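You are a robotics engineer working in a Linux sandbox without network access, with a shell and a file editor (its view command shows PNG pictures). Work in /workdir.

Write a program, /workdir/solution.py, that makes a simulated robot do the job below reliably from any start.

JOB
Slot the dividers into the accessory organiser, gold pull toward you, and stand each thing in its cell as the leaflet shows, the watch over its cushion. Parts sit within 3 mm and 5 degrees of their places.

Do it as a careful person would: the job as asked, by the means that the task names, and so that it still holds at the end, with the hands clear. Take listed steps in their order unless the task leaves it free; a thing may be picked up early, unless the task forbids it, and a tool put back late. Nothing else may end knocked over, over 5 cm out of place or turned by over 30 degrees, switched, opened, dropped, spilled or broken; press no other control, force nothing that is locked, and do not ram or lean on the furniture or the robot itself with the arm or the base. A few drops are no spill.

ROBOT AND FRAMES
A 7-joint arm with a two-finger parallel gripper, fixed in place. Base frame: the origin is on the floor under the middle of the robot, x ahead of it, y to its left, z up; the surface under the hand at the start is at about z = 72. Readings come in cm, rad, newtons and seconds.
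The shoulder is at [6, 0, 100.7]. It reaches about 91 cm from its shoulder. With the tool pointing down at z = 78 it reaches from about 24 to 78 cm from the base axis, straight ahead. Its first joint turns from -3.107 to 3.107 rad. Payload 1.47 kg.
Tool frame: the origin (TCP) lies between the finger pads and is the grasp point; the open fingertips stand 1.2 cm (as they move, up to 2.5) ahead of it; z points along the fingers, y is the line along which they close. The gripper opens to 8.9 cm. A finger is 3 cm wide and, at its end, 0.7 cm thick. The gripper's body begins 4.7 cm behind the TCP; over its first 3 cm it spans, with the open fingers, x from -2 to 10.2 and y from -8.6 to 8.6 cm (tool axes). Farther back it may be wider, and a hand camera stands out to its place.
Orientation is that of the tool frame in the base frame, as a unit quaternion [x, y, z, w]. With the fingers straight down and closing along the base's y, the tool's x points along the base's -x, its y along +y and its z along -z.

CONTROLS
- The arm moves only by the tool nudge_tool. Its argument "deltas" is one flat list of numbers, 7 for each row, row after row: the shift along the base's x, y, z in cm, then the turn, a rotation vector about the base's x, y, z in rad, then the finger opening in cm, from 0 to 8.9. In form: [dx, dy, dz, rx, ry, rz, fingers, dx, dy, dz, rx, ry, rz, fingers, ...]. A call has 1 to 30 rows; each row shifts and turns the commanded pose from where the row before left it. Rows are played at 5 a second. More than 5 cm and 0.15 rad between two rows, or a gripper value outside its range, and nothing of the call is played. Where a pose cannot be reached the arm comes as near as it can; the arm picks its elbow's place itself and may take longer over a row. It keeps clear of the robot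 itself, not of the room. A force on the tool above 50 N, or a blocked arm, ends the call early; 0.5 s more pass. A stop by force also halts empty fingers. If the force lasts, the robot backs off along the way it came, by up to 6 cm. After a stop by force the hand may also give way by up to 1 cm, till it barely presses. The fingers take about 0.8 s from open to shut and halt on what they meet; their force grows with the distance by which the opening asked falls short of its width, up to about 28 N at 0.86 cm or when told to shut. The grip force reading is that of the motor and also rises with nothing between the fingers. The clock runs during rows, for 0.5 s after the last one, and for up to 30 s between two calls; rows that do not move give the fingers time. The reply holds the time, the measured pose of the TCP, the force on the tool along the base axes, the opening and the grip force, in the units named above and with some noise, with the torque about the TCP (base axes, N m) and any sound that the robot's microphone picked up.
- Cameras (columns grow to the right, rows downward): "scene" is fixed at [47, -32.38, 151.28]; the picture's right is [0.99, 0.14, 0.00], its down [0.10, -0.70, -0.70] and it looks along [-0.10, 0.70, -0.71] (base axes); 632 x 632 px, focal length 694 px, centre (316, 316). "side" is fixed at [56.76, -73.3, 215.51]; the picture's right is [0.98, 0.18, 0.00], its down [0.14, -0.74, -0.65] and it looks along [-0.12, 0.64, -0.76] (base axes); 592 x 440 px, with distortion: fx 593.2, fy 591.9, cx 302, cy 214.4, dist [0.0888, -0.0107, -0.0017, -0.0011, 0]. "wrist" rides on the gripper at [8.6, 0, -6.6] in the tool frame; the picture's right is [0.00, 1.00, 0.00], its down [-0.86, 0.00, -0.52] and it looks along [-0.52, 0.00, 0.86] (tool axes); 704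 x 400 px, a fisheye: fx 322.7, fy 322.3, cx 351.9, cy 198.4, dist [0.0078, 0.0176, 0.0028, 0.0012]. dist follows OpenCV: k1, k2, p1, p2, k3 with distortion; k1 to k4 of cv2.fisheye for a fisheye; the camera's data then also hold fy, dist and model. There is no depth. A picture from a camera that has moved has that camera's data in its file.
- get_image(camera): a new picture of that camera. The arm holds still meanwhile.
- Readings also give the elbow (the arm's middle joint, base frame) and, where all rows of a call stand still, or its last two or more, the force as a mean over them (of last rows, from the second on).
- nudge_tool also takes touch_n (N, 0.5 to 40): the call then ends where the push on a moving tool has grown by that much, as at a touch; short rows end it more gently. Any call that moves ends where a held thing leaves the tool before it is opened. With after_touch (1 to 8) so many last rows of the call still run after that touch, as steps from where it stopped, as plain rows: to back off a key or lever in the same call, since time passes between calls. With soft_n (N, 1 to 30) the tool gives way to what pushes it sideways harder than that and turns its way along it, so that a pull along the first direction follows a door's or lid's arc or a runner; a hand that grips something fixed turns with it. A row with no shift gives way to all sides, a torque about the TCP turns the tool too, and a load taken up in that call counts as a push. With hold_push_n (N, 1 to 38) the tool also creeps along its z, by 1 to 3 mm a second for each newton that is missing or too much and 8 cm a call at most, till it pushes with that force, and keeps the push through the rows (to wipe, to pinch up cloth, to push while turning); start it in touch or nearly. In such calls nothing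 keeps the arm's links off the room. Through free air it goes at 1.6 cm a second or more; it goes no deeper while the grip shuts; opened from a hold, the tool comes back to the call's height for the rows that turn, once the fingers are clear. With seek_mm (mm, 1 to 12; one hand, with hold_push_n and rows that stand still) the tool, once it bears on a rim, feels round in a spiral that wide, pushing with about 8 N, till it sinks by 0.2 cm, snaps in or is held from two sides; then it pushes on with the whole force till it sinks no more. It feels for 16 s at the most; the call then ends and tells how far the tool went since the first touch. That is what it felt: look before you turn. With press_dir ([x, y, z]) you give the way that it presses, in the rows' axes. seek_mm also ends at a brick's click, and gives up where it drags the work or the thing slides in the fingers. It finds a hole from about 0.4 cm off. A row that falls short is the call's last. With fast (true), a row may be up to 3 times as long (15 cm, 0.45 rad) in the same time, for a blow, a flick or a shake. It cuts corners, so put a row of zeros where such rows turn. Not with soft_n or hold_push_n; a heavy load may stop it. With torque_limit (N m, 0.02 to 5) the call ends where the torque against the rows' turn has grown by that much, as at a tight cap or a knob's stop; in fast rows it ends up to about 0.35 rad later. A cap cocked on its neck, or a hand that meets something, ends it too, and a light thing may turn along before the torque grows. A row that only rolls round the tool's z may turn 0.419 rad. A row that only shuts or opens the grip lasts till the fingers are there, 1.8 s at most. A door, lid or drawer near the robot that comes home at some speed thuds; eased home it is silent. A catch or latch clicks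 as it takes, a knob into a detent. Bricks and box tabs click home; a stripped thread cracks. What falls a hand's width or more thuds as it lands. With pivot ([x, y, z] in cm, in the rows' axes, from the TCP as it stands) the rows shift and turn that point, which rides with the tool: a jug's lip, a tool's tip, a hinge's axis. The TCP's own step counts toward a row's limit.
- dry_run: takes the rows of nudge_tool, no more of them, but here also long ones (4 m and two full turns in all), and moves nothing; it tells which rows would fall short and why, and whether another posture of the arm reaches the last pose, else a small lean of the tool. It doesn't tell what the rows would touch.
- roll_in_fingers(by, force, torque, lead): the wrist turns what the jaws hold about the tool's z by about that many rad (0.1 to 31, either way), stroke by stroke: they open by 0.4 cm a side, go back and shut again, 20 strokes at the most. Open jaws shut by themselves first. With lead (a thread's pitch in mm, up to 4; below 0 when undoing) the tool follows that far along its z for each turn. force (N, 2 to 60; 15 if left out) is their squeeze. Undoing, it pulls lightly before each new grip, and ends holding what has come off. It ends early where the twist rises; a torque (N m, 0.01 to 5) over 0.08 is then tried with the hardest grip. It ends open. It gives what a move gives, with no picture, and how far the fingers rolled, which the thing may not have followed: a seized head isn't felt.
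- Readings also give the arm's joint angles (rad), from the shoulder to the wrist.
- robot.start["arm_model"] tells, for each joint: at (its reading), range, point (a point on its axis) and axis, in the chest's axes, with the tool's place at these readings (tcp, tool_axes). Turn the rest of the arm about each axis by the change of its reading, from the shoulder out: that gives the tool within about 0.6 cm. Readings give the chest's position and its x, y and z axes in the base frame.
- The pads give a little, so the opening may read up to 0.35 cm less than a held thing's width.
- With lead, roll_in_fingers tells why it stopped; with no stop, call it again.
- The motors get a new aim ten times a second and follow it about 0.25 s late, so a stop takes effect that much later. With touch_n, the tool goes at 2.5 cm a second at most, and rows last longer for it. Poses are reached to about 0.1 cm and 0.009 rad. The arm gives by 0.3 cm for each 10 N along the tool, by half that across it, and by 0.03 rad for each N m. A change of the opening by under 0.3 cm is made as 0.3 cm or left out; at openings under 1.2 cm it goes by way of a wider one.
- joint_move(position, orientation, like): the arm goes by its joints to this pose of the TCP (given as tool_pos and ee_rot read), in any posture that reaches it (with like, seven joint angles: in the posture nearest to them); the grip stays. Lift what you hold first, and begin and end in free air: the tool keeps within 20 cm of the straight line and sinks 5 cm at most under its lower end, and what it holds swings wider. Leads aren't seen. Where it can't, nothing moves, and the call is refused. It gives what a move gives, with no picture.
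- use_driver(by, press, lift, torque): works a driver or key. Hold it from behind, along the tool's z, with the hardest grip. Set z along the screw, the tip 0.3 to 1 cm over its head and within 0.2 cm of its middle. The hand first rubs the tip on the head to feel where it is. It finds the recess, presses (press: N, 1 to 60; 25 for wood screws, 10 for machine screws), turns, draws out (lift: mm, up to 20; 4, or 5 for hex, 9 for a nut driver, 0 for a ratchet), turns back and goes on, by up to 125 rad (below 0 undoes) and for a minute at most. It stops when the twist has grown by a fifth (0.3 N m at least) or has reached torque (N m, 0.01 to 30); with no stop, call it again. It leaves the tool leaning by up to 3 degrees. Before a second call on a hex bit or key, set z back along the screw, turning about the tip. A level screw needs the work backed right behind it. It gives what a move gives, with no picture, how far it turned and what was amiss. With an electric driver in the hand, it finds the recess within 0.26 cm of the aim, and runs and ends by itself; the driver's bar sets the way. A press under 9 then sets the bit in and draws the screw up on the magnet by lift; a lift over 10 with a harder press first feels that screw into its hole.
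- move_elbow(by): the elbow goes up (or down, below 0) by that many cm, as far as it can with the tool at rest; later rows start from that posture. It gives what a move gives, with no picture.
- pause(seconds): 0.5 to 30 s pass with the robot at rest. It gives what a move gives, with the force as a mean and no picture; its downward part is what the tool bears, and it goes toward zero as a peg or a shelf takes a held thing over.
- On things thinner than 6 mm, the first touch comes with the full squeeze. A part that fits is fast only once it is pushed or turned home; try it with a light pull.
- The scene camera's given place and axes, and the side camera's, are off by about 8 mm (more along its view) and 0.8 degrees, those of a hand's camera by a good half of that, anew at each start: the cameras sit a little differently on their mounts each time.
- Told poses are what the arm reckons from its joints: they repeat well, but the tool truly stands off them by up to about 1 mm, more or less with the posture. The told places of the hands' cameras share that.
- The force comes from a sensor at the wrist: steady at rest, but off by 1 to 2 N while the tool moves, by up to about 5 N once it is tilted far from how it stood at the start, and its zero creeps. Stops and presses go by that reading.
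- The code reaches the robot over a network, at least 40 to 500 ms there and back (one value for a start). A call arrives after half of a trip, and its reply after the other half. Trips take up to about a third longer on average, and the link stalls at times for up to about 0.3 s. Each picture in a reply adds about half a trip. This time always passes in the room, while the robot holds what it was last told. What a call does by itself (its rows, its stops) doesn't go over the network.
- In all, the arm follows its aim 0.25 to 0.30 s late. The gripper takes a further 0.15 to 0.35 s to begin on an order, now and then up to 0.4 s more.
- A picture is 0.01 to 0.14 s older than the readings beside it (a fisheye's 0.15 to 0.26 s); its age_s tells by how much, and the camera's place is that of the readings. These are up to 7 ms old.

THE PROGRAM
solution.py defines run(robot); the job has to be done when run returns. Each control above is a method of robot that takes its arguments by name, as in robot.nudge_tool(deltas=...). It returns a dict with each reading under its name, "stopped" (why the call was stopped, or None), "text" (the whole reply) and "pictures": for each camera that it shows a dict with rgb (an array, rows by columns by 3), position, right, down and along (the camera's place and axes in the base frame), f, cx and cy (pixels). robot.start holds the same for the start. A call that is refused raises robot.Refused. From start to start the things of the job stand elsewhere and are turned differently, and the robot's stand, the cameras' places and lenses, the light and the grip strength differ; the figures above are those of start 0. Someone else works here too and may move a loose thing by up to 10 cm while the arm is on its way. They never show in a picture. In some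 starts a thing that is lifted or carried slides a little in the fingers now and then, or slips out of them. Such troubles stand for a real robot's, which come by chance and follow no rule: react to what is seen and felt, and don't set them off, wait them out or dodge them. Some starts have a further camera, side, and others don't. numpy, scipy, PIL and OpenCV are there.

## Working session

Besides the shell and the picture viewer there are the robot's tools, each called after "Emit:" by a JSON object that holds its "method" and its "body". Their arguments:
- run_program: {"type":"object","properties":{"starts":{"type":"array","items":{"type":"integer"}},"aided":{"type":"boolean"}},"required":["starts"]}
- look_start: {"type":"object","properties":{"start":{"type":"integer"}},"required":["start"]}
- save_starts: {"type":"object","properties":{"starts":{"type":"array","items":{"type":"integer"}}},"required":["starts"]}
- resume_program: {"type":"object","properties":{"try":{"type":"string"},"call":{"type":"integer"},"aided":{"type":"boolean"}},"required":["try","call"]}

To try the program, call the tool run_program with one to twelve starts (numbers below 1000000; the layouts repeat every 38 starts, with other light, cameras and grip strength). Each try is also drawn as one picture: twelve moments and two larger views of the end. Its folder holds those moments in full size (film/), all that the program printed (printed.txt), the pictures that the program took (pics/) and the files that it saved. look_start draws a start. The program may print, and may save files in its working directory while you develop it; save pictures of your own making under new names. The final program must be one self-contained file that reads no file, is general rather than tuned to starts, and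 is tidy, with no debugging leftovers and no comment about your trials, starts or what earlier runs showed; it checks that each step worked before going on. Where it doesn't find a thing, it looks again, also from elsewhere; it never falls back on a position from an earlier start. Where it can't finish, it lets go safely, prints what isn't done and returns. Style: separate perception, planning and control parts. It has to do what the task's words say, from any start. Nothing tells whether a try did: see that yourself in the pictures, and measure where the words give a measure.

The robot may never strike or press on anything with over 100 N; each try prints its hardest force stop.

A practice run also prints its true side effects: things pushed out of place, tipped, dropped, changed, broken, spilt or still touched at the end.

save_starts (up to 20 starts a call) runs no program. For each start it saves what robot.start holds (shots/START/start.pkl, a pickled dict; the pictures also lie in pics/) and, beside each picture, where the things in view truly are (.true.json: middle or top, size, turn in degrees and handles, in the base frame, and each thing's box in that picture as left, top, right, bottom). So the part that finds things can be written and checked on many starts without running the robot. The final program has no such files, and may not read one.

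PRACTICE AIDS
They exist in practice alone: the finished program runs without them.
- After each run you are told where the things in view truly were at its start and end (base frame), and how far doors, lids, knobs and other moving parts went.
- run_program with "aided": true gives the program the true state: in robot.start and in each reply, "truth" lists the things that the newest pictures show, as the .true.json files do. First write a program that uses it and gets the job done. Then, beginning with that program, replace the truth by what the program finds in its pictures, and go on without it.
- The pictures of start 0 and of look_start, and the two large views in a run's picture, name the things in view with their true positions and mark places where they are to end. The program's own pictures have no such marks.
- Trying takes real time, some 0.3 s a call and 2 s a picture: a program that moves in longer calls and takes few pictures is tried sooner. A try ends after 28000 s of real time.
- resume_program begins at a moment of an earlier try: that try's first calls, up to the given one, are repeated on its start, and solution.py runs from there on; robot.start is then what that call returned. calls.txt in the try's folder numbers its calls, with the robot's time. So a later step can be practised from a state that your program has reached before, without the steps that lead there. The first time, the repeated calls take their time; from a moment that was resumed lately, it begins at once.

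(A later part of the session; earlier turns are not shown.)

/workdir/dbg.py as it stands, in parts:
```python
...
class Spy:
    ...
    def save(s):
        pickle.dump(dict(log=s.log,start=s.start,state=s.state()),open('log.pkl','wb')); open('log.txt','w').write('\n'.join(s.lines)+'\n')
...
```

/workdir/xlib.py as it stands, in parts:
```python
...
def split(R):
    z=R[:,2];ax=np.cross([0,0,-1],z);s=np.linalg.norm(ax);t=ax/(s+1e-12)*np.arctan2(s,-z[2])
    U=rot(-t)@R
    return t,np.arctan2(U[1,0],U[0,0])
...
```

View /workdir/runs/025_start118/film.png

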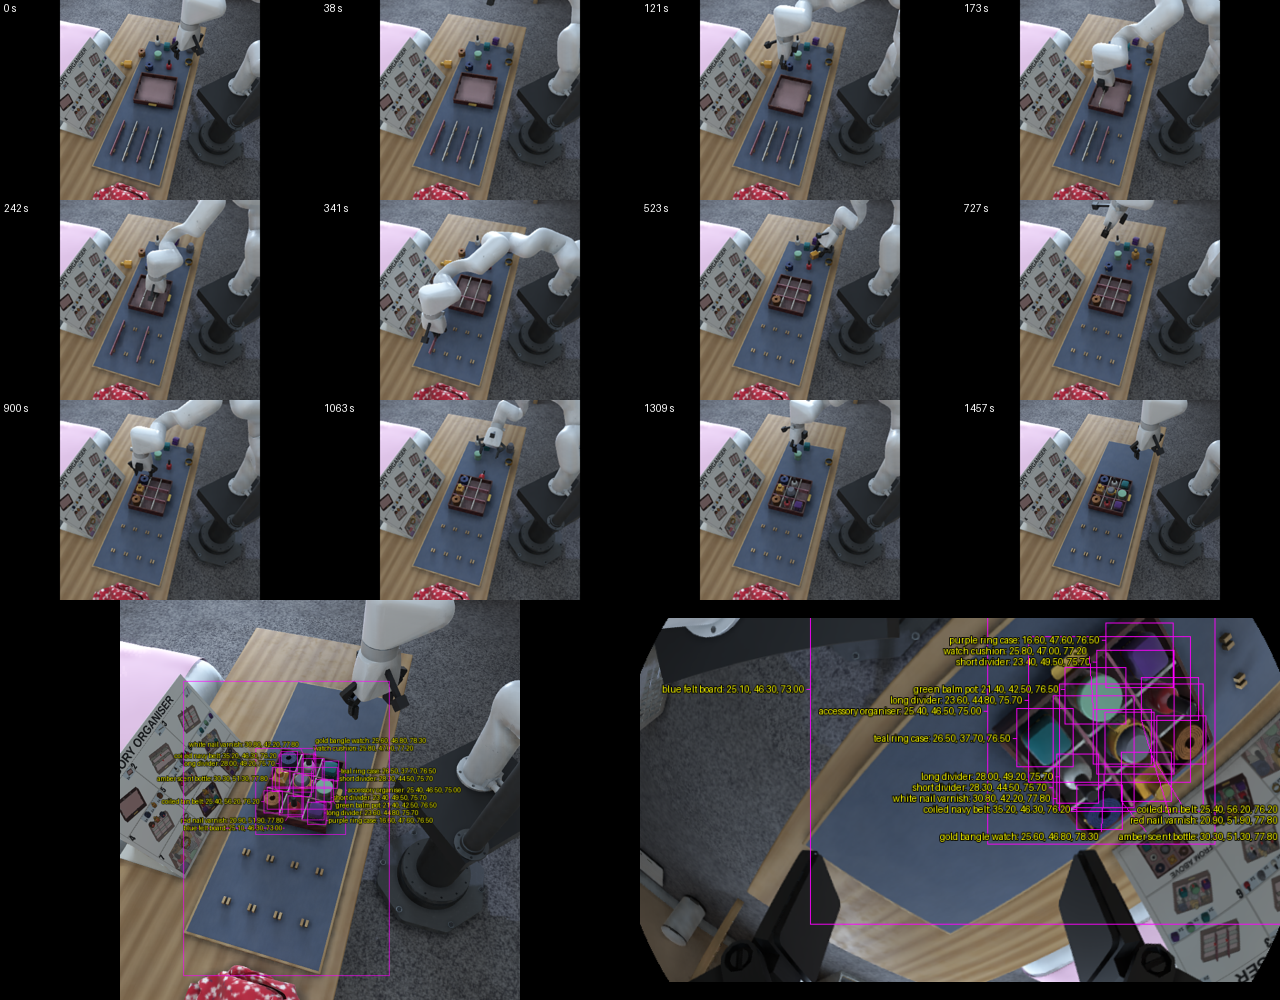

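```bash
cd /workdir; ls runs/025_start118 runs/025_start118/film; cat score.py; head -c 1500 runs/025_start118/printed.txt; sed -n 1,191p src/b_kit.py
```

```text
runs/025_start118:
calls.txt
film
film.png
pics
printed.txt
solution.py

runs/025_start118/film:
00_0s.png
01_38s.png
02_121s.png
03_173s.png
04_242s.png
05_341s.png
06_523s.png
07_727s.png
08_900s.png
09_1063s.png
10_1309s.png
11_1457s.png
"""true end state from the last aided pictures"""
from dev import *
for run in sys.argv[1:]:
    L=Log(run);T={}
    for e in L.pics[-3:]:
        for t in L.truth(e['n']): T[(t['name'],tuple(t['centre']))]=t
    T=list(T.values());tr=[t for t in T if kind_of(t) is TRAY]
    if not tr: print(run,'no tray');continue
    tray=true_body(tr[0]);out=[];worst=[0,0]
    for k,(kind,place) in enumerate(LEAFLET_STEPS):
        g=tray.pose@place;c=[t for t in T if kind_of(t) is kind]
        if not c: out.append(f'{kind.name} unseen');continue
        t=min(c,key=lambda t:np.linalg.norm(true_body(t).middle-g.apply(kind.middle)));b=true_body(t);off=g.local(b.middle)-kind.middle
        a=abs(wrap(b.pose.yaw-g.yaw,2*np.pi/(kind.symmetry or 1e9)))/DEG;d=np.linalg.norm(off[:2]);worst=[max(worst[0],d),max(worst[1],a,t['tilt'])]
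        if d>0.22 or abs(off[2])>0.15 or a>3 or t['tilt']>3: out.append(f'{kind.name} {off} yaw {a:.0f} tilt {t["tilt"]}')
    print(run,'tray yaw off',round(wrap(tray.pose.yaw-L.scene().board.pose.yaw)/DEG,1),'worst',np.round(worst,2),'; '.join(out))
scent bottle: the fingers met something
scent bottle: it has moved
scent bottle: it slipped out of the fingers
red varnish: it slipped out of the fingers
Everything is in its place.


# ======================================================================================
# Catalogue: the kit's parts and where the leaflet puts them
# ======================================================================================

TABLE_HEIGHT = 72.0
BOARD_HALF = np.array([44.0, 16.5])
FELT_HALF = BOARD_HALF - 0.6
BOARD_THICKNESS = 0.9
TRAY_HALF = np.array([10.9, 9.7])
TRAY_WALL, TRAY_HEIGHT, TRAY_FLOOR = 0.6, 4.3, 1.3
CELL = np.array([7.0, 6.2])
DIVIDER_HEIGHT, DIVIDER_THICKNESS = 3.0, 0.4
LEAFLET_HALF_WIDTH, LEAFLET_LENGTH, LEAFLET_LEAN = 20.9, 30.7, 30 * DEG


@dataclass
class Mark:
    """A closed curve on a surface: a step in shade, or a thin line (ridge)."""
    path: np.ndarray
    ridge: bool = False
    weight: float = 1.0


@dataclass
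class Hold:
    """A way to grip: the stretch of an axis that the pads may bear on, and the width across it."""
    low: float
    high: float
    width: float
    axis: Pose = field(default_factory=Pose)  # its z is the gripped axis, its y the closing direction
    cost: float = 0.0
    pitches: range = range(-168, 181, 12)  # of the fingers against the axis, in degrees


def end_to_end(height, radius):
    """A hold on the foot and the top of a thing that lies on its side."""
    return Hold(-radius, radius, height, Pose(turn(np.pi / 2 * X), height / 2 * Z), 1.5, range(-24, 25, 24))


@dataclass(eq=False)
class Kind:
    name: str
    solids: list
    marks: list = field(default_factory=list)
    symmetry: int = 1  # turns about its axis that look alike; 0 for a round thing
    holds: list = field(default_factory=list)
    bore: float = 0.0  # radius of a hole along the axis
    coiled: bool = False
    drum: bool = False  # looks much the same either way up
    give: float = 0.15  # by how much less than its width a grip on it reads
    plate: bool = False
    streaks: list = field(default_factory=list)  # upright ones that tell which edge is up: middle and half length

    def __post_init__(self):
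        self.points = np.vstack([s.points for s in self.solids])
        self.height = self.points[:, 2].max()
        self.middle = np.array([0, 0, self.height / 2])
        self.reach = np.linalg.norm(self.points - self.middle, axis=1).max()
        self.pale = not self.plate and self.solids[0].material in ('white', 'grey')

    @cached_property
    def skin(self):
        return np.vstack([s.skin(max(0.4, self.reach / 25)) for s in self.solids])


def spiral(first, last, z):
    """One turn about the axis, from the +x side round to it, with a changing radius."""
    ring = circle(1, z, 48)
    ring[:, :2] *= np.linspace(first, last, len(ring))[:, None]
    return ring


def belt(name, material):
    buckle = np.array([(2.3, y, z) for y, z in ((-1.07, 0.35), (1.07, 0.35), (1.07, 3.6), (-1.07, 3.6))])
    return Kind(name, [Solid(np.vstack([spiral(2.11, 2.39, z) for z in (0, 4)]), material)],
                [Mark(spiral(2.11, 2.39, 4)), Mark(spiral(0.61, 0.89, 4)), Mark(buckle, True, 2.0)],
                1, [Hold(0.0, 4.0, 5.0), end_to_end(4.0, 2.1)], coiled=True, drum=True)


def varnish(name, material):
    return Kind(name, [lathe([(1.4, 0), (1.72, 0.24), (1.72, 2.85), (1.32, 3.4), (0.77, 3.82)], material),
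                       lathe([(0.77, 3.82), (0.66, 7.2)], 'black')],
                [], 0, [Hold(4.0, 7.2, 1.6), Hold(0.3, 2.9, 3.45), end_to_end(7.2, 0.6)])


def scent_bottle(name):
    return Kind(name, [square_column([(1.9, 0.47, 0), (1.9, 0.47, 4.5), (1.14, 0.47, 5.3)], 'amber'),
                       lathe([(1.07, 5.3), (1.07, 7.2)], 'gold')],
                [Mark(circle(1.07, 7.2))], 4, [Hold(0.3, 4.5, 3.8), end_to_end(7.2, 1.0)])


def cushion(name):
    return Kind(name, [lathe([(2.53, 0), (2.53, 3.2)], 'grey'), lathe([(1.9, 3.2), (1.9, 5.35), (1.5, 6)], 'grey')],
                [Mark(circle(2.53, 3.2)), Mark(circle(1.5, 6))], 0,
                [Hold(3.3, 5.35, 3.8), Hold(0.3, 3.2, 5.05), end_to_end(6.0, 1.5)], give=0.4)


def ring_case(name, material):
    shell = square_column([(1.8, 0.72, 0), (2, 0.72, 0.3), (2, 0.72, 3.8), (1.65, 0.72, 4.6)], material)
    return Kind(name, [shell], [Mark(rounded_square(2.02, 0.72, 2.48), ridge=True)], 4,
                [Hold(0.3, 4.1, 4.0), end_to_end(4.6, 2.0)], drum=True)


def balm_pot(name):
    return Kind(name, [lathe([(2.15, 0), (2.35, 3.35), (2.35, 4.6)], 'green')],
                [Mark(circle(2.36, 3.35), ridge=True)], 0, [Hold(0.3, 4.6, 4.7), end_to_end(4.6, 2.1)], drum=True)


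def watch(name):
    return Kind(name, [lathe([(2.42, 0), (2.42, 1.8)], 'gold'), box((-0.95, 0.95), (-2.88, -2.3), (0, 1.8), 'gold')],
                [Mark(circle(2.28, 1.8), True, 0.5)], 1, [Hold(0.2, 1.8, 4.9), end_to_end(1.8, 2.4)],
                bore=2.15, drum=True, streaks=[(np.array([0, -2.9, 1.2]), 0.14)])  # its minute hand


def divider(name, material, half, notch_at, notches_up):
    y = (-DIVIDER_THICKNESS / 2, DIVIDER_THICKNESS / 2)
    low, high = (0, DIVIDER_HEIGHT / 2), (DIVIDER_HEIGHT / 2, DIVIDER_HEIGHT)
    whole, cut = (low, high) if notches_up else (high, low)
    near, far = notch_at - 0.27, notch_at + 0.27
    solids = [box((-half, half), y, whole, material)] + [box(x, y, cut, material) for x in ((-half, -far), (-near, near), (far, half))]
    holds = [Hold(0.3, DIVIDER_HEIGHT, DIVIDER_THICKNESS, Pose(p=x * X), 0.25 * abs(x)) for x in (0, 1.2, -1.2, 6.2, -6.2, 7.5, -7.5)]
    notches = [(np.array([x, side, np.mean(cut)]), 0.3) for x in (-notch_at, notch_at) for side in y]
    return Kind(name, solids, [], 2, holds, plate=True, streaks=notches)


def organiser():
    outer, inner, top = TRAY_HALF, TRAY_HALF - TRAY_WALL + 0.02, TRAY_HEIGHT - 0.05
    corners = np.array([(-1, -1), (1, -1), (1, 1), (-1, 1), (-1, -1)])
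    walls = [Solid([(*(c * half), z) for c in corners[k:k + 2]
                    for half, z in ((outer, 0), (outer, top), (inner + 0.12, 0), (inner, top))], 'mahogany')
             for k in range(4)]
    lining = box(*zip(-inner, inner), (TRAY_FLOOR - 0.02, TRAY_FLOOR), 'lining')
    holds = [Hold(1.8, TRAY_HEIGHT, TRAY_WALL, Pose.flat(*(side * (TRAY_HALF - TRAY_WALL / 2)), 0, yaw + flip), 0, range(-48, 49, 12))
             for side, yaw in (((0, 1), 0), ((1, 0), np.pi / 2), ((-1, 0), np.pi / 2)) for flip in (0, np.pi)]
    return Kind('organiser', [*walls, lining], [], 2, holds)


def leaflet(thickness):
    top = LEAFLET_LENGTH * np.array([np.sin(LEAFLET_LEAN), np.cos(LEAFLET_LEAN)])
    return Kind('leaflet', [Solid([(x, *yz) for x in (-LEAFLET_HALF_WIDTH, LEAFLET_HALF_WIDTH)
                                   for yz in ((0, 0), top, (thickness, 0))])])


def cell(column, row, z=0.0):
    return Pose(p=(column * CELL[0], row * CELL[1], TRAY_FLOOR + z))


BOARD = Kind('board', [box((-FELT_HALF[0], FELT_HALF[0]), (-FELT_HALF[1], FELT_HALF[1]), (-0.01, 0), 'felt')])
LEAFLET_SHEET, LEAFLET_STAND = leaflet(0.1), leaflet(19.3)
HOLDERS = Kind('holders', [box((x - 0.85, x + 0.85), (-0.85, 0.85), (0, 1.1)) for x in (-6.5, 6.5)])
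TRAY = organiser()
PULL = Kind('pull', [box((-2.1, 2.1), (-TRAY_HALF[1] - 1.3, -TRAY_HALF[1]), (2.8, 3.5), 'gold')])
LONG_DIVIDER = divider('long divider', 'white', 10.2, CELL[0] / 2, True)
SHORT_DIVIDER = divider('short divider', 'rose', 9.0, CELL[1] / 2, False)
CUSHION, WATCH = cushion('watch cushion'), watch('watch')

# The leaflet's steps in their order: each part with its place in the organiser's frame.
LEAFLET_STEPS = [
    (LONG_DIVIDER, cell(0, 0.5)), (LONG_DIVIDER, cell(0, -0.5)),
    (SHORT_DIVIDER, cell(-0.5, 0).turned(np.pi / 2 * Z)), (SHORT_DIVIDER, cell(0.5, 0).turned(np.pi / 2 * Z)),
    (belt('tan belt', 'tan'), cell(-1, 1)), (scent_bottle('scent bottle'), cell(0, 1)),
    (belt('navy belt', 'navy'), cell(1, 1)),
    (varnish('red varnish', 'red'), cell(-1, 0)), (CUSHION, cell(0, 0)),
    (varnish('white varnish', 'white'), cell(1, 0)),
    (ring_case('purple ring case', 'purple'), cell(-1, -1)), (balm_pot('balm pot'), cell(0, -1)),
    (ring_case('teal ring case', 'teal'), cell(1, -1)),
    (WATCH, cell(0, 0, 3.2))]
DIVIDER_STEPS, THING_STEPS = range(4), range(4, len(LEAFLET_STEPS))
RESTS_ON = {SHORT_DIVIDER: LONG_DIVIDER, WATCH: CUSHION}

# Each material's colour against the felt's (see View.colours): the mean, and the lower triangle
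# of the root of the covariance.
PALETTE = {
    'amber': ((0.13, 0.39, -0.75), (0.340, -0.017, 0.043, -0.018, -0.108, 0.126)),
    'black': ((-0.60, 0.13, -0.12), (0.337, -0.015, 0.063, -0.012, -0.005, 0.045)),
    'felt': ((0.00, 0.00, 0.00), (0.237, -0.002, 0.026, 0.001, -0.008, 0.023)),
    'gold': ((-0.07, 0.30, -0.72), (0.446, -0.008, 0.084, -0.004, -0.138, 0.086)),
    'green': ((0.43, -0.18, -0.32), (0.298, -0.015, 0.040, 0.003, 0.005, 0.027)),
    'grey': ((0.08, 0.10, -0.10), (0.365, -0.014, 0.033, 0.008, -0.016, 0.027)),
    'lining': ((0.20, 0.28, -0.14), (0.248, 0.001, 0.022, 0.001, -0.002, 0.020)),
    'mahogany': ((-0.58, 0.49, -0.21), (0.377, -0.016, 0.106, -0.007, -0.041, 0.043)),
    'navy': ((-0.28, -0.03, 0.24), (0.356, 0.001, 0.059, -0.004, -0.056, 0.044)),
    'purple': ((-0.08, 0.40, 0.40), (0.331, -0.011, 0.074, 0.013, 0.104, 0.061)),
    'red': ((-0.25, 1.05, -0.07), (0.319, -0.028, 0.212, -0.023, 0.048, 0.092)),
    'rose': ((0.03, 0.47, -0.08), (0.369, -0.017, 0.038, 0.002, -0.002, 0.027)),
    'tan': ((-0.01, 0.47, -0.55), (0.320, -0.010, 0.037, 0.002, -0.046, 0.052)),
    'teal': ((-0.15, -0.50, -0.12), (0.313, -0.023, 0.186, 0.017, -0.024, 0.031)),
    'white': ((0.52, 0.12, -0.20), (0.380, -0.011, 0.030, 0.002, -0.012, 0.026)),
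    'wood': ((0.43, 0.28, -0.42), (0.291, -0.024, 0.035, 0.026, -0.032, 0.037))}
```

```bash
cd /workdir; cat > chk.py <<'E'
"""stdin: per start a line: id, then x y z yaw for tray, 4 dividers, 10 things (order of the reply), board yaw"""
import sys,numpy as np
names='tan scent navy red cushion white purple pot teal watch'.split()
cells=[(-1,1),(0,1),(1,1),(-1,0),(0,0),(1,0),(-1,-1),(0,-1),(1,-1),(0,0)]
zs=[76.2,77.8,76.2,77.8,77.2,77.8,76.5,76.5,76.5,78.3];sym=[360,90,360,0,0,0,90,0,90,360]
w=lambda a,p:(a+p/2)%p-p/2
for line in sys.stdin:
    v=line.replace(',',' ').split()
    if not v: continue
    a=np.array(v[1:-1],float).reshape(15,4);by=float(v[-1]);t=a[0];c,s=np.cos(np.radians(t[3])),np.sin(np.radians(t[3]));R=np.array([[c,-s],[s,c]])
    o=t[:2]+R@(0,0.65);L=(a[:,:2]-o)@R;out=[]
    for k in range(1,5):
        long=k%2==1;g=np.array([0,3.1*np.sign(L[k,1])]) if long else np.array([3.5*np.sign(L[k,0]),0])
        out.append((f'div{k}',np.linalg.norm(L[k]-g),a[k,2]-75.7,w(a[k,3]-t[3]-(0 if long else 90),180)))
    for k in range(10):
        g=np.array(cells[k])*(7,6.2)+((0,-0.25) if k==9 else 0)
        out.append((names[k],np.linalg.norm(L[5+k]-g),a[5+k,2]-zs[k],w(a[5+k,3]-t[3],sym[k]) if sym[k] else 0))
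    m=max(out,key=lambda r:r[1])
    print(v[0],'tray-board yaw',w(t[3]-by,360),'worst %s %.2f cm'%m[:2],'dz %.1f'%max(abs(r[2]) for r in out),'yaw',max(abs(r[3]) for r in out),[f'{r[0]} {r[1]:.2f}' for r in out if r[1]>0.19])
E
python3 chk.py <<'E'
118 25.4 46.5 75 -45 28.0 49.2 75.7 135 23.4 49.5 75.7 -135 23.6 44.8 75.7 -45 28.3 44.5 75.7 -135 25.4 56.2 76.2 -45 30.3 51.3 77.8 45 35.2 46.3 76.2 -45 20.9 51.9 77.8 -6 25.8 47.0 77.2 146 30.8 42.2 77.8 65 16.6 47.6 76.5 135 21.4 42.5 76.5 108 26.5 37.7 76.5 45 25.6 46.8 78.3 -46 -45
119 37.2 52.9 75 -45 39.9 55.5 75.7 -45 40.2 50.8 75.7 -135 35.5 51.1 75.7 135 35.2 55.8 75.7 -135 37.1 62.6 76.2 -44 42.2 57.6 77.8 45 46.9 52.7 76.2 -45 32.8 58.3 77.8 -174 37.7 53.2 77.2 -57 42.6 48.5 77.8 -108 28.4 53.9 76.5 135 33.3 48.9 76.5 -45 38.3 43.9 76.5 -45 37.4 53.1 78.3 -45 -45
120 46.5 17.1 75 -89 44.1 17.1 75.7 -89 47.3 13.6 75.7 -179 50.3 17.2 75.7 -89 47.2 20.6 75.7 -179 53.3 24.2 76.2 -89 53.4 17.1 77.8 90 53.4 10.2 76.2 -89 47.0 24.1 77.8 23 47.3 17.1 77.2 -128 47.3 10.1 77.8 80 41.0 24.1 76.5 -180 41.2 17.1 76.5 -161 41.1 10.0 76.5 -89 47.0 17.2 78.3 -89 -89
121 22.6 44.1 75 -45 21.0 42.3 75.7 136 20.6 47.0 75.7 -135 25.3 46.8 75.7 135 25.7 42.1 75.7 -135 22.5 53.8 76.2 -44 27.4 49.0 77.8 135 32.5 44.0 76.2 -44 18.1 49.6 77.8 165 23.2 44.5 77.2 135 28.2 39.6 77.8 131 13.7 45.1 76.5 -45 18.9 40.1 76.5 -121 23.7 35.2 76.5 136 22.9 44.4 78.3 -44 -45
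E
cat > ends.py <<'E'
import sys,glob
from PIL import Image
ims=[]
for d in sys.argv[1:]:
    p=sorted(glob.glob(glob.glob(f'runs/*_start{d}')[-1]+'/pics/*wrist.png'))
    ims.append(Image.open(p[-1]).convert('RGB').crop((130,0,574,400)))
W=min(len(ims),3);H=-(-len(ims)//W);m=Image.new('RGB',(444*W,400*H))
for k,i in enumerate(ims): m.paste(i,(444*(k%W),400*(k//W)))
m.save('tmp/ends.png')
E
ls runs/025_start118/pics | tail -5; python3 ends.py 118 119 120 121
```

```text
118 tray-board yaw 0.0 worst white 0.19 cm dz 0.0 yaw 1.0 ['white 0.19']
119 tray-board yaw 0.0 worst scent 0.21 cm dz 0.0 yaw 1.0 ['scent 0.21']
120 tray-board yaw 0.0 worst pot 0.27 cm dz 0.0 yaw 1.0 ['purple 0.20', 'pot 0.27']
121 tray-board yaw 0.0 worst pot 0.24 cm dz 0.0 yaw 1.0 ['white 0.19', 'pot 0.24']
819_wrist.png
821_wrist.json
821_wrist.png
823_wrist.json
823_wrist.png
```

View /workdir/tmp/ends.png

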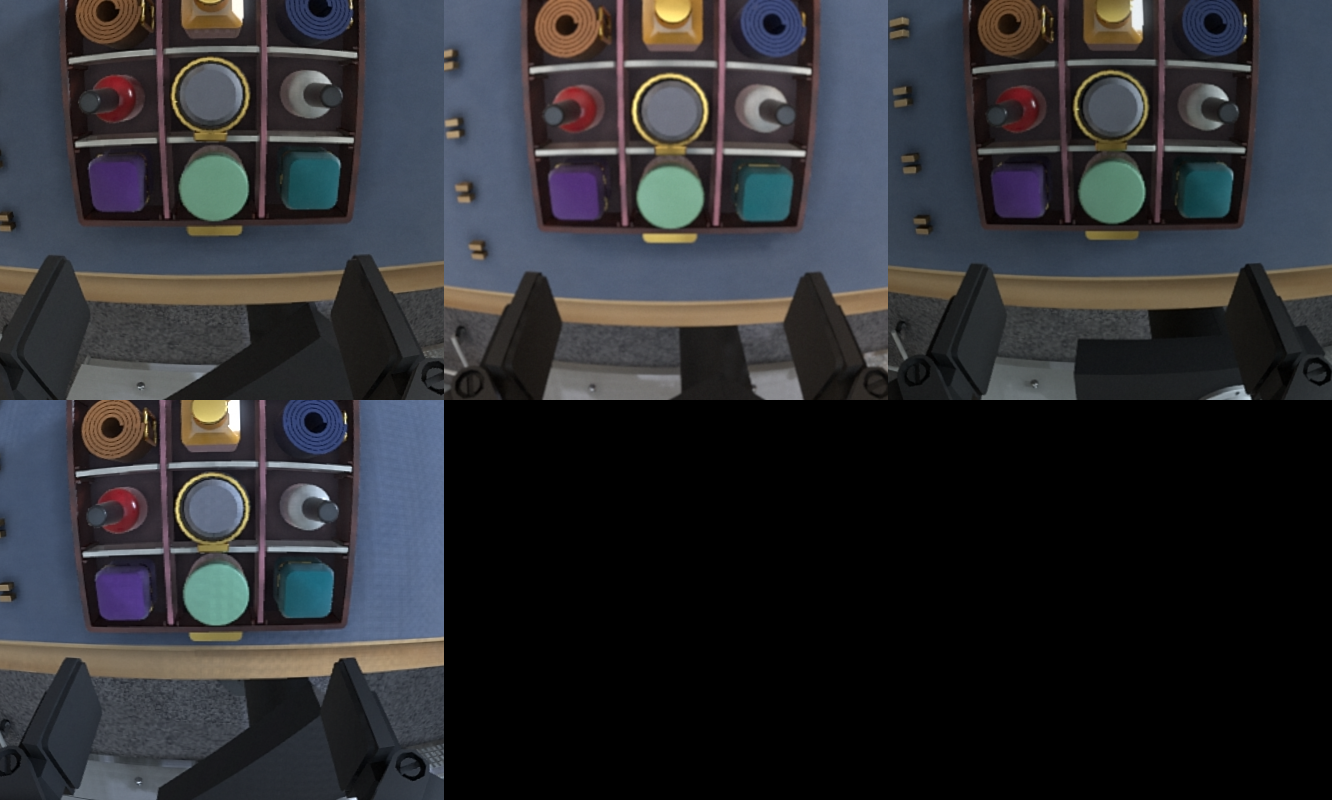

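```bash
cd /workdir; cat dev.py; cat src/f_scene.py; cat dbg.py
```

```text
import build,pickle,sys,time,types
open('/workdir/tmp/sol.py','w').write(build.text());sys.path.insert(0,'/workdir/tmp')
import sol
from sol import *
from sheet import sheet
np.set_printoptions(precision=2,suppress=True,linewidth=200)
NAMES={'coiled tan belt':0,'amber scent bottle':1,'coiled navy belt':2,'red nail varnish':3,'watch cushion':4,'white nail varnish':5,'purple ring case':6,'green balm pot':7,'teal ring case':8,'gold bangle watch':9}
THINGS=[k for k,_ in LEAFLET_STEPS[4:]]
def kind_of(t):
    n=t['name']
    return THINGS[NAMES[n]] if n in NAMES else {'accessory organiser':TRAY,'long divider':LONG_DIVIDER,'short divider':SHORT_DIVIDER}.get(n)
def true_body(t,kind=None):
    k=kind or kind_of(t);R=turn(t['yaw']*DEG*Z)
    off={'organiser':-0.65,'watch':-0.25}.get(k.name,0)
    return Body(k,Pose(R,np.array(t['centre'])-R@(k.middle+off*Y)))
def overlay(view,bodies,r=None,size=310,at=None,gamma=0.7):
    im=(255*(view.rgb[:,:,::-1]/255.)**gamma).astype('u1')
    if r:
        c=view.project(bodies[0].middle if at is None else at);s=size/(2*r);o=c-r
        im=cv2.warpAffine(im,np.array([[s,0,-o[0]*s],[0,s,-o[1]*s]]),(size,size),flags=cv2.INTER_CUBIC)
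    else:
        s=size;o=np.zeros(2);im=cv2.warpAffine(im,np.array([[s,0,0],[0,s,0.]]),(int(im.shape[1]*s),int(im.shape[0]*s)),flags=cv2.INTER_CUBIC)
    for b in bodies:
        p,_,so,_,_=outline(b.kind,b.pose.local(view.eye),4/322)
        uv=view.project(b.pose.apply(p))
        for q,k,ok in zip(uv,so,view.sees(uv)):
            if ok: cv2.circle(im,((q-o)*s*16).astype(int),14,(0,255,0) if k>=0 else (255,255,0),-1,cv2.LINE_AA,4)
    return im
import os,glob
def survey(run):
    S=pickle.load(open(run+'/survey.pkl','rb'))
    V=[View(s['pic'],s['width']) for s in S['shots']]
    f=run+'/cal.pkl'
    if not os.path.exists(f): pickle.dump(calibrate_mount(V),open(f,'wb'))
    e,cloud=pickle.load(open(f,'rb'))
    for v in V: v.correct(e,np.zeros(3))
    T={}
    for s in S['shots']:
        for t in s['truth'] or []: T[(t['name'],tuple(t['centre']))]=t
    return S['start'],V,cloud,list(T.values()),e
def true_board(T):
    D=[t for t in T if 'divider' in t['name']];yaw=D[0]['yaw']*DEG
    c=np.mean([d['centre'][:2] for d in D],0)+28*np.array([np.cos(yaw),np.sin(yaw)])
    return Pose.flat(*c,72.9,yaw)
def ortho(V,frame,half,pitch):
    P=Plan(frame,half,pitch);A=[]
    for v in V:
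        c,ok=P.look_up(v,v.rgb.astype('f4'));c[~ok]=np.nan;A.append(c)
    return np.nan_to_num(np.nanmedian(A,0))[::-1,:,::-1].astype('u1').copy()
def prepared(run):
    st,V,cloud,T,e=survey(run)
    kinds={k.name:k for k in [TRAY]+[k for k,_ in LEAFLET_STEPS]}
    truth=[Body(kinds[n],Pose(R,p)) for n,R,p in pickle.load(open(run+'/bodies.pkl','rb'))]
    for t in T:
        if kind_of(t) and t['tilt']<2:
            o=true_body(t);k=np.argmin([np.linalg.norm(x.middle-o.middle) for x in truth]);truth[k]=o
    B=Body(BOARD,true_board(T));bal=felt_colour(V,B)
    for v in V: v.correct(e,bal)
    B=fit_body(B,V,freedom_of(B,0.7,0.3,0,0.015))
    return st,V,cloud,truth,B
def err(b,o):
    k=b.kind;d=np.linalg.norm(b.middle-o.middle)
    tilt=np.arccos(np.clip(b.pose.R[:,2]@o.pose.R[:,2],-1,1))/DEG
    sp=0 if not k.symmetry or o.pose.tilt>0.1 else wrap((o.pose.inv()@b.pose).yaw,2*np.pi/(1 if k is TRAY else k.symmetry))/DEG
    return d,tilt,sp
RUNS=[r for r in sorted(glob.glob('runs/*_start*')) if os.path.exists(r+'/bodies.pkl')]
class Log:
    def __init__(s,run):
        run=run if run.startswith('runs') else 'runs/'+run
        s.run=run;D=pickle.load(open(run+'/log.pkl','rb'));s.log=D['log'];s.start=D['start'];s.end=D['state']
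        s.pics=[e for e in s.log if e['name']=='get_image'];s.by={e['n']:e for e in s.log}
        s.files={int(os.path.basename(f).split('_')[0]):f for f in glob.glob(run+'/pics/*_wrist.*g')}
        ks=sorted(k for k in s.files if k>0)[-len(s.pics):];s.files={e['n']:s.files[k] for e,k in zip(s.pics,ks)}
    def view(s,n):
        e=s.by[n];pic=dict(e['cam'],rgb=np.ascontiguousarray(cv2.imread(s.files[n])[:,:,::-1]))
        return View(pic,e['width'],s.end['mount'],s.end['balance'])
    def scene(s,n=None):
        st=s.by[n]['state'] if n else s.end;S=Scene();B=lambda k,v:v and Body(k,Pose(v[0],v[1]),v[2])
        S.mount_error,S.balance=st['mount'],st['balance'];S.board=B(BOARD,st['board']);S.leaflet=B(LEAFLET_STAND,st['leaflet']);S.tray=B(TRAY,st['tray'])
        S.holders=[B(HOLDERS,v) for v in st['holders']];S.parts=[B(k,v) for (k,_),v in zip(LEAFLET_STEPS,st['parts'])]
        S.divided=st.get('divided',False);S.tumbled=set(st.get('tumbled',()))
        S.load=st['load'] and (S.parts[st['load'][0]] if st['load'][0]>=0 else S.tray,Pose(*st['load'][1:]))
        return S
    def truth(s,n): return [t for t in s.by[n]['r'].get('truth') or [] if kind_of(t)]
    def where(s,pat): return [e['n'] for e in s.pics if pat in e['where']]
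def show(ims,cols=3,scale=1.0,labels=None): sheet(ims,'tmp/a.png',cols,scale,labels)


class Scene:
    """What is known of the table. parts[k] is the part of the leaflet's step k, or None while it is lost."""

    def __init__(self):
        self.mount_error, self.balance = np.zeros(6), np.zeros(3)
        self.board = self.leaflet = self.tray = None
        self.holders = []
        self.parts = [None] * len(LEAFLET_STEPS)
        self.packed = {}  # while the organiser is lost: the poses in it of the parts that it holds
        self.search_due = False  # something is lost that has not been looked for
        self.divided = False  # all dividers have been seen to sit in their slots
        self.tumbled = set()  # steps whose part may have come to stand on its head
        self.failed_grips = []

    def bodies(self, *without):
        return [b for b in (self.leaflet, self.tray, *self.holders, *self.parts) if b and b not in without]

    def blockers(self, body):
        """The bodies that may hide some of a body."""
        return [b for b in self.bodies(body) if np.linalg.norm(b.middle - body.middle) < b.kind.reach + body.kind.reach + 14]

    def goal(self, step):
        return self.tray.pose @ LEAFLET_STEPS[step][1]

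    def misfit(self, step):
        """How far a part is from its place, level and in height, and by what angle."""
        part, goal = self.parts[step], self.goal(step)
        off = goal.local(part.middle) - part.kind.middle
        return np.linalg.norm(off[:2]), abs(off[2]), part.pose.gap_to(nearest_alike(part, goal))[1]

    def in_place(self, step, share=0.9):
        """Whether a part is in its place, to within a share of what the job allows."""
        if self.tray is None or self.parts[step] is None or step in self.tumbled:
            return False
        level, height, angle = self.misfit(step)
        if self.parts[step].kind.plate:  # this near and this deep, it can only be in its slots
            return level < 0.4 and height < 0.4 and angle < 4 * DEG
        return level < 0.3 * share and height < 0.6 and angle < 5 * DEG * share

    def seated(self):
        return [self.parts[step] for step in DIVIDER_STEPS if self.in_place(step)]

    def contents(self):
        return [part for part in self.parts if part and self.tray and self.in_organiser(part)]

    def may_move(self, body):
        return not (self.divided and body.kind.plate)

    def fix_dividers(self):
        """From now on the dividers count as a part of the organiser; the things in the cells will hide them."""
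        self.divided = True
        for step in DIVIDER_STEPS:
            self.parts[step].pose = self.goal(step)

    def relocate(self, body, pose):
        """Give a body a new pose; the organiser takes along what it holds."""
        for part in self.contents() if body is self.tray else ():
            part.pose = pose @ body.pose.inv() @ part.pose
        body.pose = pose

    def pull_faces_robot(self, share=0.9):
        return self.tray is not None and abs(wrap(self.tray.pose.yaw - self.board.pose.yaw)) < 5 * DEG * share

    def still_there(self, body, view):
        """Whether a view leaves no reason to think that a body has moved."""
        freedom, blockers = freedom_of(body, 0.3, 0, 0, 0.02), self.blockers(body)
        stay, fit = (fit_body(body, [view], freedom, blockers, searches, 2) for searches in ((), (1.5,)))
        shifted = np.linalg.norm(fit.middle - body.middle) > 0.5 and fit.score > stay.score + 0.15
        return stay.seen < 0.3 or (max(stay.score, fit.score) > 0.3 and not shifted)

    def in_organiser(self, body):
        return bool(np.all(np.abs(self.tray.pose.local(body.middle)[:2]) < TRAY_HALF))

    def calibrate(self, views, shoulder):
        """Find the camera's mounting, the board and the leaflet from views all over the table."""
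        self.mount_error, cloud = calibrate_mount(views)
        for view in views:
            view.correct(self.mount_error, self.balance)
        board = find_board(views, shoulder, self.board.pose.p[2] - BOARD_THICKNESS)
        self.balance = felt_colour(views, board)
        for view in views:
            view.correct(self.mount_error, self.balance)
        self.board = fit_body(board, views, freedom_of(board, 0.7, 0.4, 0, 0.015))
        self.leaflet = find_leaflet(views, cloud, self.board)
        return self.board.score > FAIR_FIT and self.leaflet is not None

    def search(self, views):
        """Look through the views for all that is lost."""
        if self.tray is None:
            tray = Finder(views, self.board).find(TRAY, [self.leaflet])
            if tray.score < POOR_FIT:
                return
            self.tray = tray
            while self.packed:
                step, pose = self.packed.popitem()
                self.parts[step] = Body(LEAFLET_STEPS[step][0], tray.pose @ pose)
        finder = Finder(views, self.board, self.tray if self.holders else None)
        # Pale things come last: sunlit felt and other things in the shade can look like them.
        for step in sorted((k for k, part in enumerate(self.parts) if part is None), key=lambda k: LEAFLET_STEPS[k][0].pale):
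            part = finder.find(LEAFLET_STEPS[step][0], self.bodies())
            self.parts[step] = part if part.score > (FAIR_FIT if part.kind.plate else POOR_FIT) else None
        if not self.holders:
            self.holders = [Body(HOLDERS, part.pose) for part in self.parts if part and part.kind.plate]
        self.search_due = False

    def refit(self, body, views, thorough=False):
        """Measure a body afresh near where it was. Tells whether the views show it there."""
        blockers = self.blockers(body)
        fit = fit_body(body, views, loose(body, 0.7), blockers, (2.5, 1.2), 3, 4.0)
        if thorough:
            fit = self.second_look(body, fit, views, blockers)
        fit = stand_level(fit, views, blockers)
        if fit.score > POOR_FIT:
            pose = align_coil(fit, views) if body.kind.coiled else fit.pose
            self.relocate(body, pose.shifted(max(depth_in_ground(self.board, fit) - 0.05, 0) * Z))
            body.score = fit.score
        return fit.score > POOR_FIT

    def second_look(self, body, fit, views, blockers):
        """Try the other ways in which a part may rest at its spot, and settle which way it faces."""
        step = self.parts.index(body)
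        if fit.kind.plate and fit.pose.tilt < 15 * DEG:
            return fit
        if fit.score < (1.0 if fit.kind.plate else SURE_FIT):
            finder, foot = Finder(views, self.board, self.tray), fit.pose.apply(fit.kind.points)[:, 2].min()
            place = Pose.flat(*fit.middle, np.arctan2(fit.pose.R[1, 0], fit.pose.R[0, 0]))
            others = [finder.fit_at(fit.kind, Spot(1.0, place, lying), foot, blockers) for lying in {False, fit.kind.plate}]
            fit = max(fit, *others, key=credit)
        fit = face_right_way(fit, views, blockers)
        if fit.kind.drum and (step in self.tumbled or fit.pose.tilt > 35 * DEG):
            fit = right_way_up(fit, views, blockers)
            # Only in the open do the views show well enough which end is up.
            self.tumbled.add(step)
            if fit.pose.tilt < 35 * DEG and not self.in_organiser(fit):
                self.tumbled.remove(step)
        return fit

    def check_others(self, views, *without):
        """Follow up every body that the views should show plainly and that is no longer where it was."""
        for body in (self.tray, *self.parts):
            if body in self.bodies(*without) and self.may_move(body):
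                near = [v for v in views if np.linalg.norm(v.eye - body.middle) < 35 + body.kind.reach]
                fit = fit_body(body, near, loose(body, 0.3), self.blockers(body), (), 1)
                if fit.seen > 0.8 and fit.score < POOR_FIT and not self.refit(body, near):
                    self.lose(body)

    def note_failed_grip(self, body, tool):
        """When a second grip at a spot fails, the body probably lies otherwise than it seemed."""
        if sum(np.linalg.norm(other.p - body.middle) < body.kind.reach + 4 for other in self.failed_grips) % 2:
            self.lose(body)
        self.failed_grips.append(tool)

    def lose(self, body, dropped=False):
        if body is self.tray:
            self.packed = {self.parts.index(part): body.pose.inv() @ part.pose for part in self.contents()}
            self.tray = None
        elif dropped and body.kind.drum:
            self.tumbled.add(self.parts.index(body))
        self.parts = [None if part is body or step in self.packed else part for step, part in enumerate(self.parts)]
        self.search_due = True


def nearest_alike(body, pose):
    """Of the poses in which the body looks the same as at the given one, the nearest to its own."""
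    spin = (pose.inv() @ body.pose).yaw
    if body.kind.symmetry:
        spin -= wrap(spin, 2 * np.pi / body.kind.symmetry)
    return pose @ Pose.flat(0, 0, 0, spin)
import pickle, sys, time, traceback
class Spy:
    def __init__(s, robot):
        s.r=robot; s.start=robot.start; s.Refused=robot.Refused; s.log=[]; s.n=0; s.job=None; s.truth={}; s.t=0; s.n0=0
    def where(s):
        f=sys._getframe(2); out=[]
        while f and f.f_code.co_name not in ('run','<module>'):
            out.append(f.f_code.co_name); f=f.f_back
        return '/'.join(n for n in out[::-1] if n not in ('follow','picture','<listcomp>','work','do_steps','keep_trying','move','view','carry_out','experiment','take2'))
    def dropping(s,L):
        k=s.job.scene.parts.index(L.body)
        if k in s.todrop: s.todrop.remove(k); return True
    def state(s):
        j=s.job; S=j.scene; P=lambda b: b and (b.pose.R,b.pose.p,b.score)
        return dict(mount=S.mount_error,balance=S.balance,board=P(S.board),leaflet=P(S.leaflet),tray=P(S.tray),parts=[P(b) for b in S.parts],holders=[P(b) for b in S.holders],
                    divided=S.divided,tumbled=set(S.tumbled),sight=j.hand.sight_error.copy(),load=(l:=j.hand.load) and (S.parts.index(l.body) if l.body in S.parts else -1,l.held.R,l.held.p))
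    def __getattr__(s,name):
        def call(**kw):
            if s.n-s.n0>=CAP: raise SystemError('call cap')
            w=s.where(); L=s.job and s.job.hand.load
            if DROP and name=='nudge_tool' and L and w in ('place/travel','travel') and s.dropping(L):
                d=np.reshape(kw['deltas'],(-1,7)).copy(); k=int(s.rng.integers(0,max(1,len(d)-3))); asked=d[0,6]; d=d[:k+4]; d[k:,6]=min(L.width+1.5,8.9)
                s.out(f'    # INJECT {L.body.kind.name} row {k} of {len(kw["deltas"])//7}'); print(f'<drop {L.body.kind.name} {s.n}>',end=' ')
                s.r.nudge_tool(deltas=d.ravel().tolist()); s.n+=1; r=dict(s.r.nudge_tool(deltas=[0,0,0,0,0,0,asked]),stopped='the held thing left the tool')
            else: r=getattr(s.r,name)(**kw)
            s.n+=1; e=dict(n=s.n,name=name,where=w,kw=kw,r={k:v for k,v in r.items() if k!='pictures'})
            if name=='get_image':
                e['cam']={k:v for k,v in r['pictures'][kw['camera']].items() if k!='rgb'}; e['state']=s.state(); e['width']=s.job.arm.opening
            elif 'tool_pos' in r:
                s.t=r['time']
                f=lambda v,n=2:' '.join(f'{x:.{n}f}' for x in v)
                s.out(f"{s.n} {r['time']:.0f}s {w} rows {len(kw.get('deltas',[]))//7} p {f(r['tool_pos'])} F {f(r['contact_force'],1)} M {f(r['moment'])} w {r['width']:.2f} g {r['finger_force']:.0f} {(r['stopped'] or '').replace('stopped in row','STOP').split(';')[0].replace(': the force on the tool changed by as much as was asked','')}")
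            s.log.append(e); return r
        return call
    def out(s,t): s.lines=getattr(s,'lines',[]) if 'lines' in s.__dict__ else []; s.lines.append(t)
    def save(s):
        pickle.dump(dict(log=s.log,start=s.start,state=s.state()),open('log.pkl','wb')); open('log.txt','w').write('\n'.join(s.lines)+'\n')
def trace(spy,cls,name,show):
    old=getattr(cls,name)
    def new(self,*a,**k):
        t0=time.process_time(); r=old(self,*a,**k)
        try: t=show(self,r,*a,**k)
        except Exception as e: t=f'trace error {e!r}'
        if t: spy.out(f'    # {name} {t} ({time.process_time()-t0:.1f}s)')
        return r
    new.__name__=name; setattr(cls,name,new)
RESUME=None
DROP=None
CAP=1700
def restore(job,st):
    S=job.scene;B=lambda k,v:v and Body(k,Pose(v[0],v[1]),v[2])
    S.mount_error,S.balance=st['mount'],st['balance'];S.board=B(BOARD,st['board']);S.leaflet=B(LEAFLET_STAND,st['leaflet']);S.tray=B(TRAY,st['tray'])
    S.holders=[B(HOLDERS,v) for v in st['holders']];S.parts=[B(k,v) for (k,_),v in zip(LEAFLET_STEPS,st['parts'])]
    job.arm.asked=st['asked'];S.divided=st.get('divided',False);S.tumbled=st.get('tumbled',set());job.hand.sight_error=st.get('sight',np.zeros(3))
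    if st['load']:
        body=S.parts[st['load'][0]] if st['load'][0]>=0 else S.tray;held=Pose(*st['load'][1:]);g=Grasp(held.inv(),job.arm.opening)
        job.hand.load=Load(body,held,job.arm.opening,job.planner.mover(body).source,body.pose@g.tool,g.width+2)
    job.eyes.survey=lambda *a:None
def run(robot):
    spy=Spy(robot); spy.lines=[]
    if RESUME:
        import base64; st=pickle.loads(base64.b64decode(RESUME)); spy.start={**st['start'],**robot.start}; spy.start.update({k:st['start'][k] for k in ('arm_model','chest axes','chest position')}); spy.n=spy.n0=st['n']
    job=spy.job=Job(spy); S=job.scene
    if RESUME: restore(job,st)
    spy.rng=np.random.default_rng(int(abs(robot.start['tool_pos'][0]*977+robot.start['joint angles'][3]*1e5+sum(p['rgb'][::9,::9].sum() for p in robot.start['pictures'].values()))))
    spy.todrop=list(DROP(spy.rng)) if DROP else []
    take=Hand.take
    def take2(self,*a): take(self,*a); self.view()
    Hand.take=take2
    r2=lambda v:np.round(np.asarray(v,float),2).tolist()
    trace(spy,Scene,'refit',lambda s,r,b,*a,**k:f'{b.kind.name} {r} score {b.score:.2f} mid {r2(b.middle)} yaw {b.pose.yaw/DEG:.1f} tilt {b.pose.tilt/DEG:.1f}')
    trace(spy,Scene,'in_place',lambda s,r,k,*a:(r or S.tray and S.parts[k] and S.in_organiser(S.parts[k])) and sys._getframe(2).f_code.co_name=='place' and f'{k} {r} off {r2(s.goal(k).local(s.parts[k].middle)-s.parts[k].kind.middle)} angle {s.misfit(k)[2]/DEG:.1f}')
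    trace(spy,Scene,'search',lambda s,r,*a,**k:' '.join(f'{b.score:.2f}' if b else 'LOST' for b in [s.tray]+s.parts))
    trace(spy,Scene,'lose',lambda s,r,b,**k:b.kind.name)
    trace(spy,Hand,'learn_aim',lambda s,r,b:s.sight_error.any() and S.in_organiser(b) and f'{r2(s.sight_error)}')
    trace(spy,Scene,'calibrate',lambda s,r,*a:f'{r} {np.round(s.mount_error,3)} board {s.board.score:.2f} {r2(s.board.pose.p)}')
    for nm in ('transfer','touch_up'): trace(spy,Planner,nm,lambda s,m,*a,**k:m and f'{m.body.kind.name} final {m.final} cost {m.cost:.1f} grasp {r2(m.take.grasp.tool.p)} '+' '.join(f'[lee {c.leeway:.2f} open {c.opening:.2f} lean {np.arccos(-c.tool.R[2,2]*0.999999)/DEG:.0f} p {r2(c.tool.p)}]' for c in (m.take,m.put)))
    old=Trouble.__init__
    def init(self,*a): old(self,*a); spy.out(f'    # TROUBLE {a}'); print(f'[{spy.n}]',end=' ')
    Trouble.__init__=init
    try: experiment(job,spy) if 'experiment' in globals() else job.run()
    except Exception: print(traceback.format_exc()[-(40 if spy.n-spy.n0>=CAP else 900):])
    finally: spy.save(); print('calls',spy.n,'time',round(spy.t),'cpu',round(time.process_time()))
```

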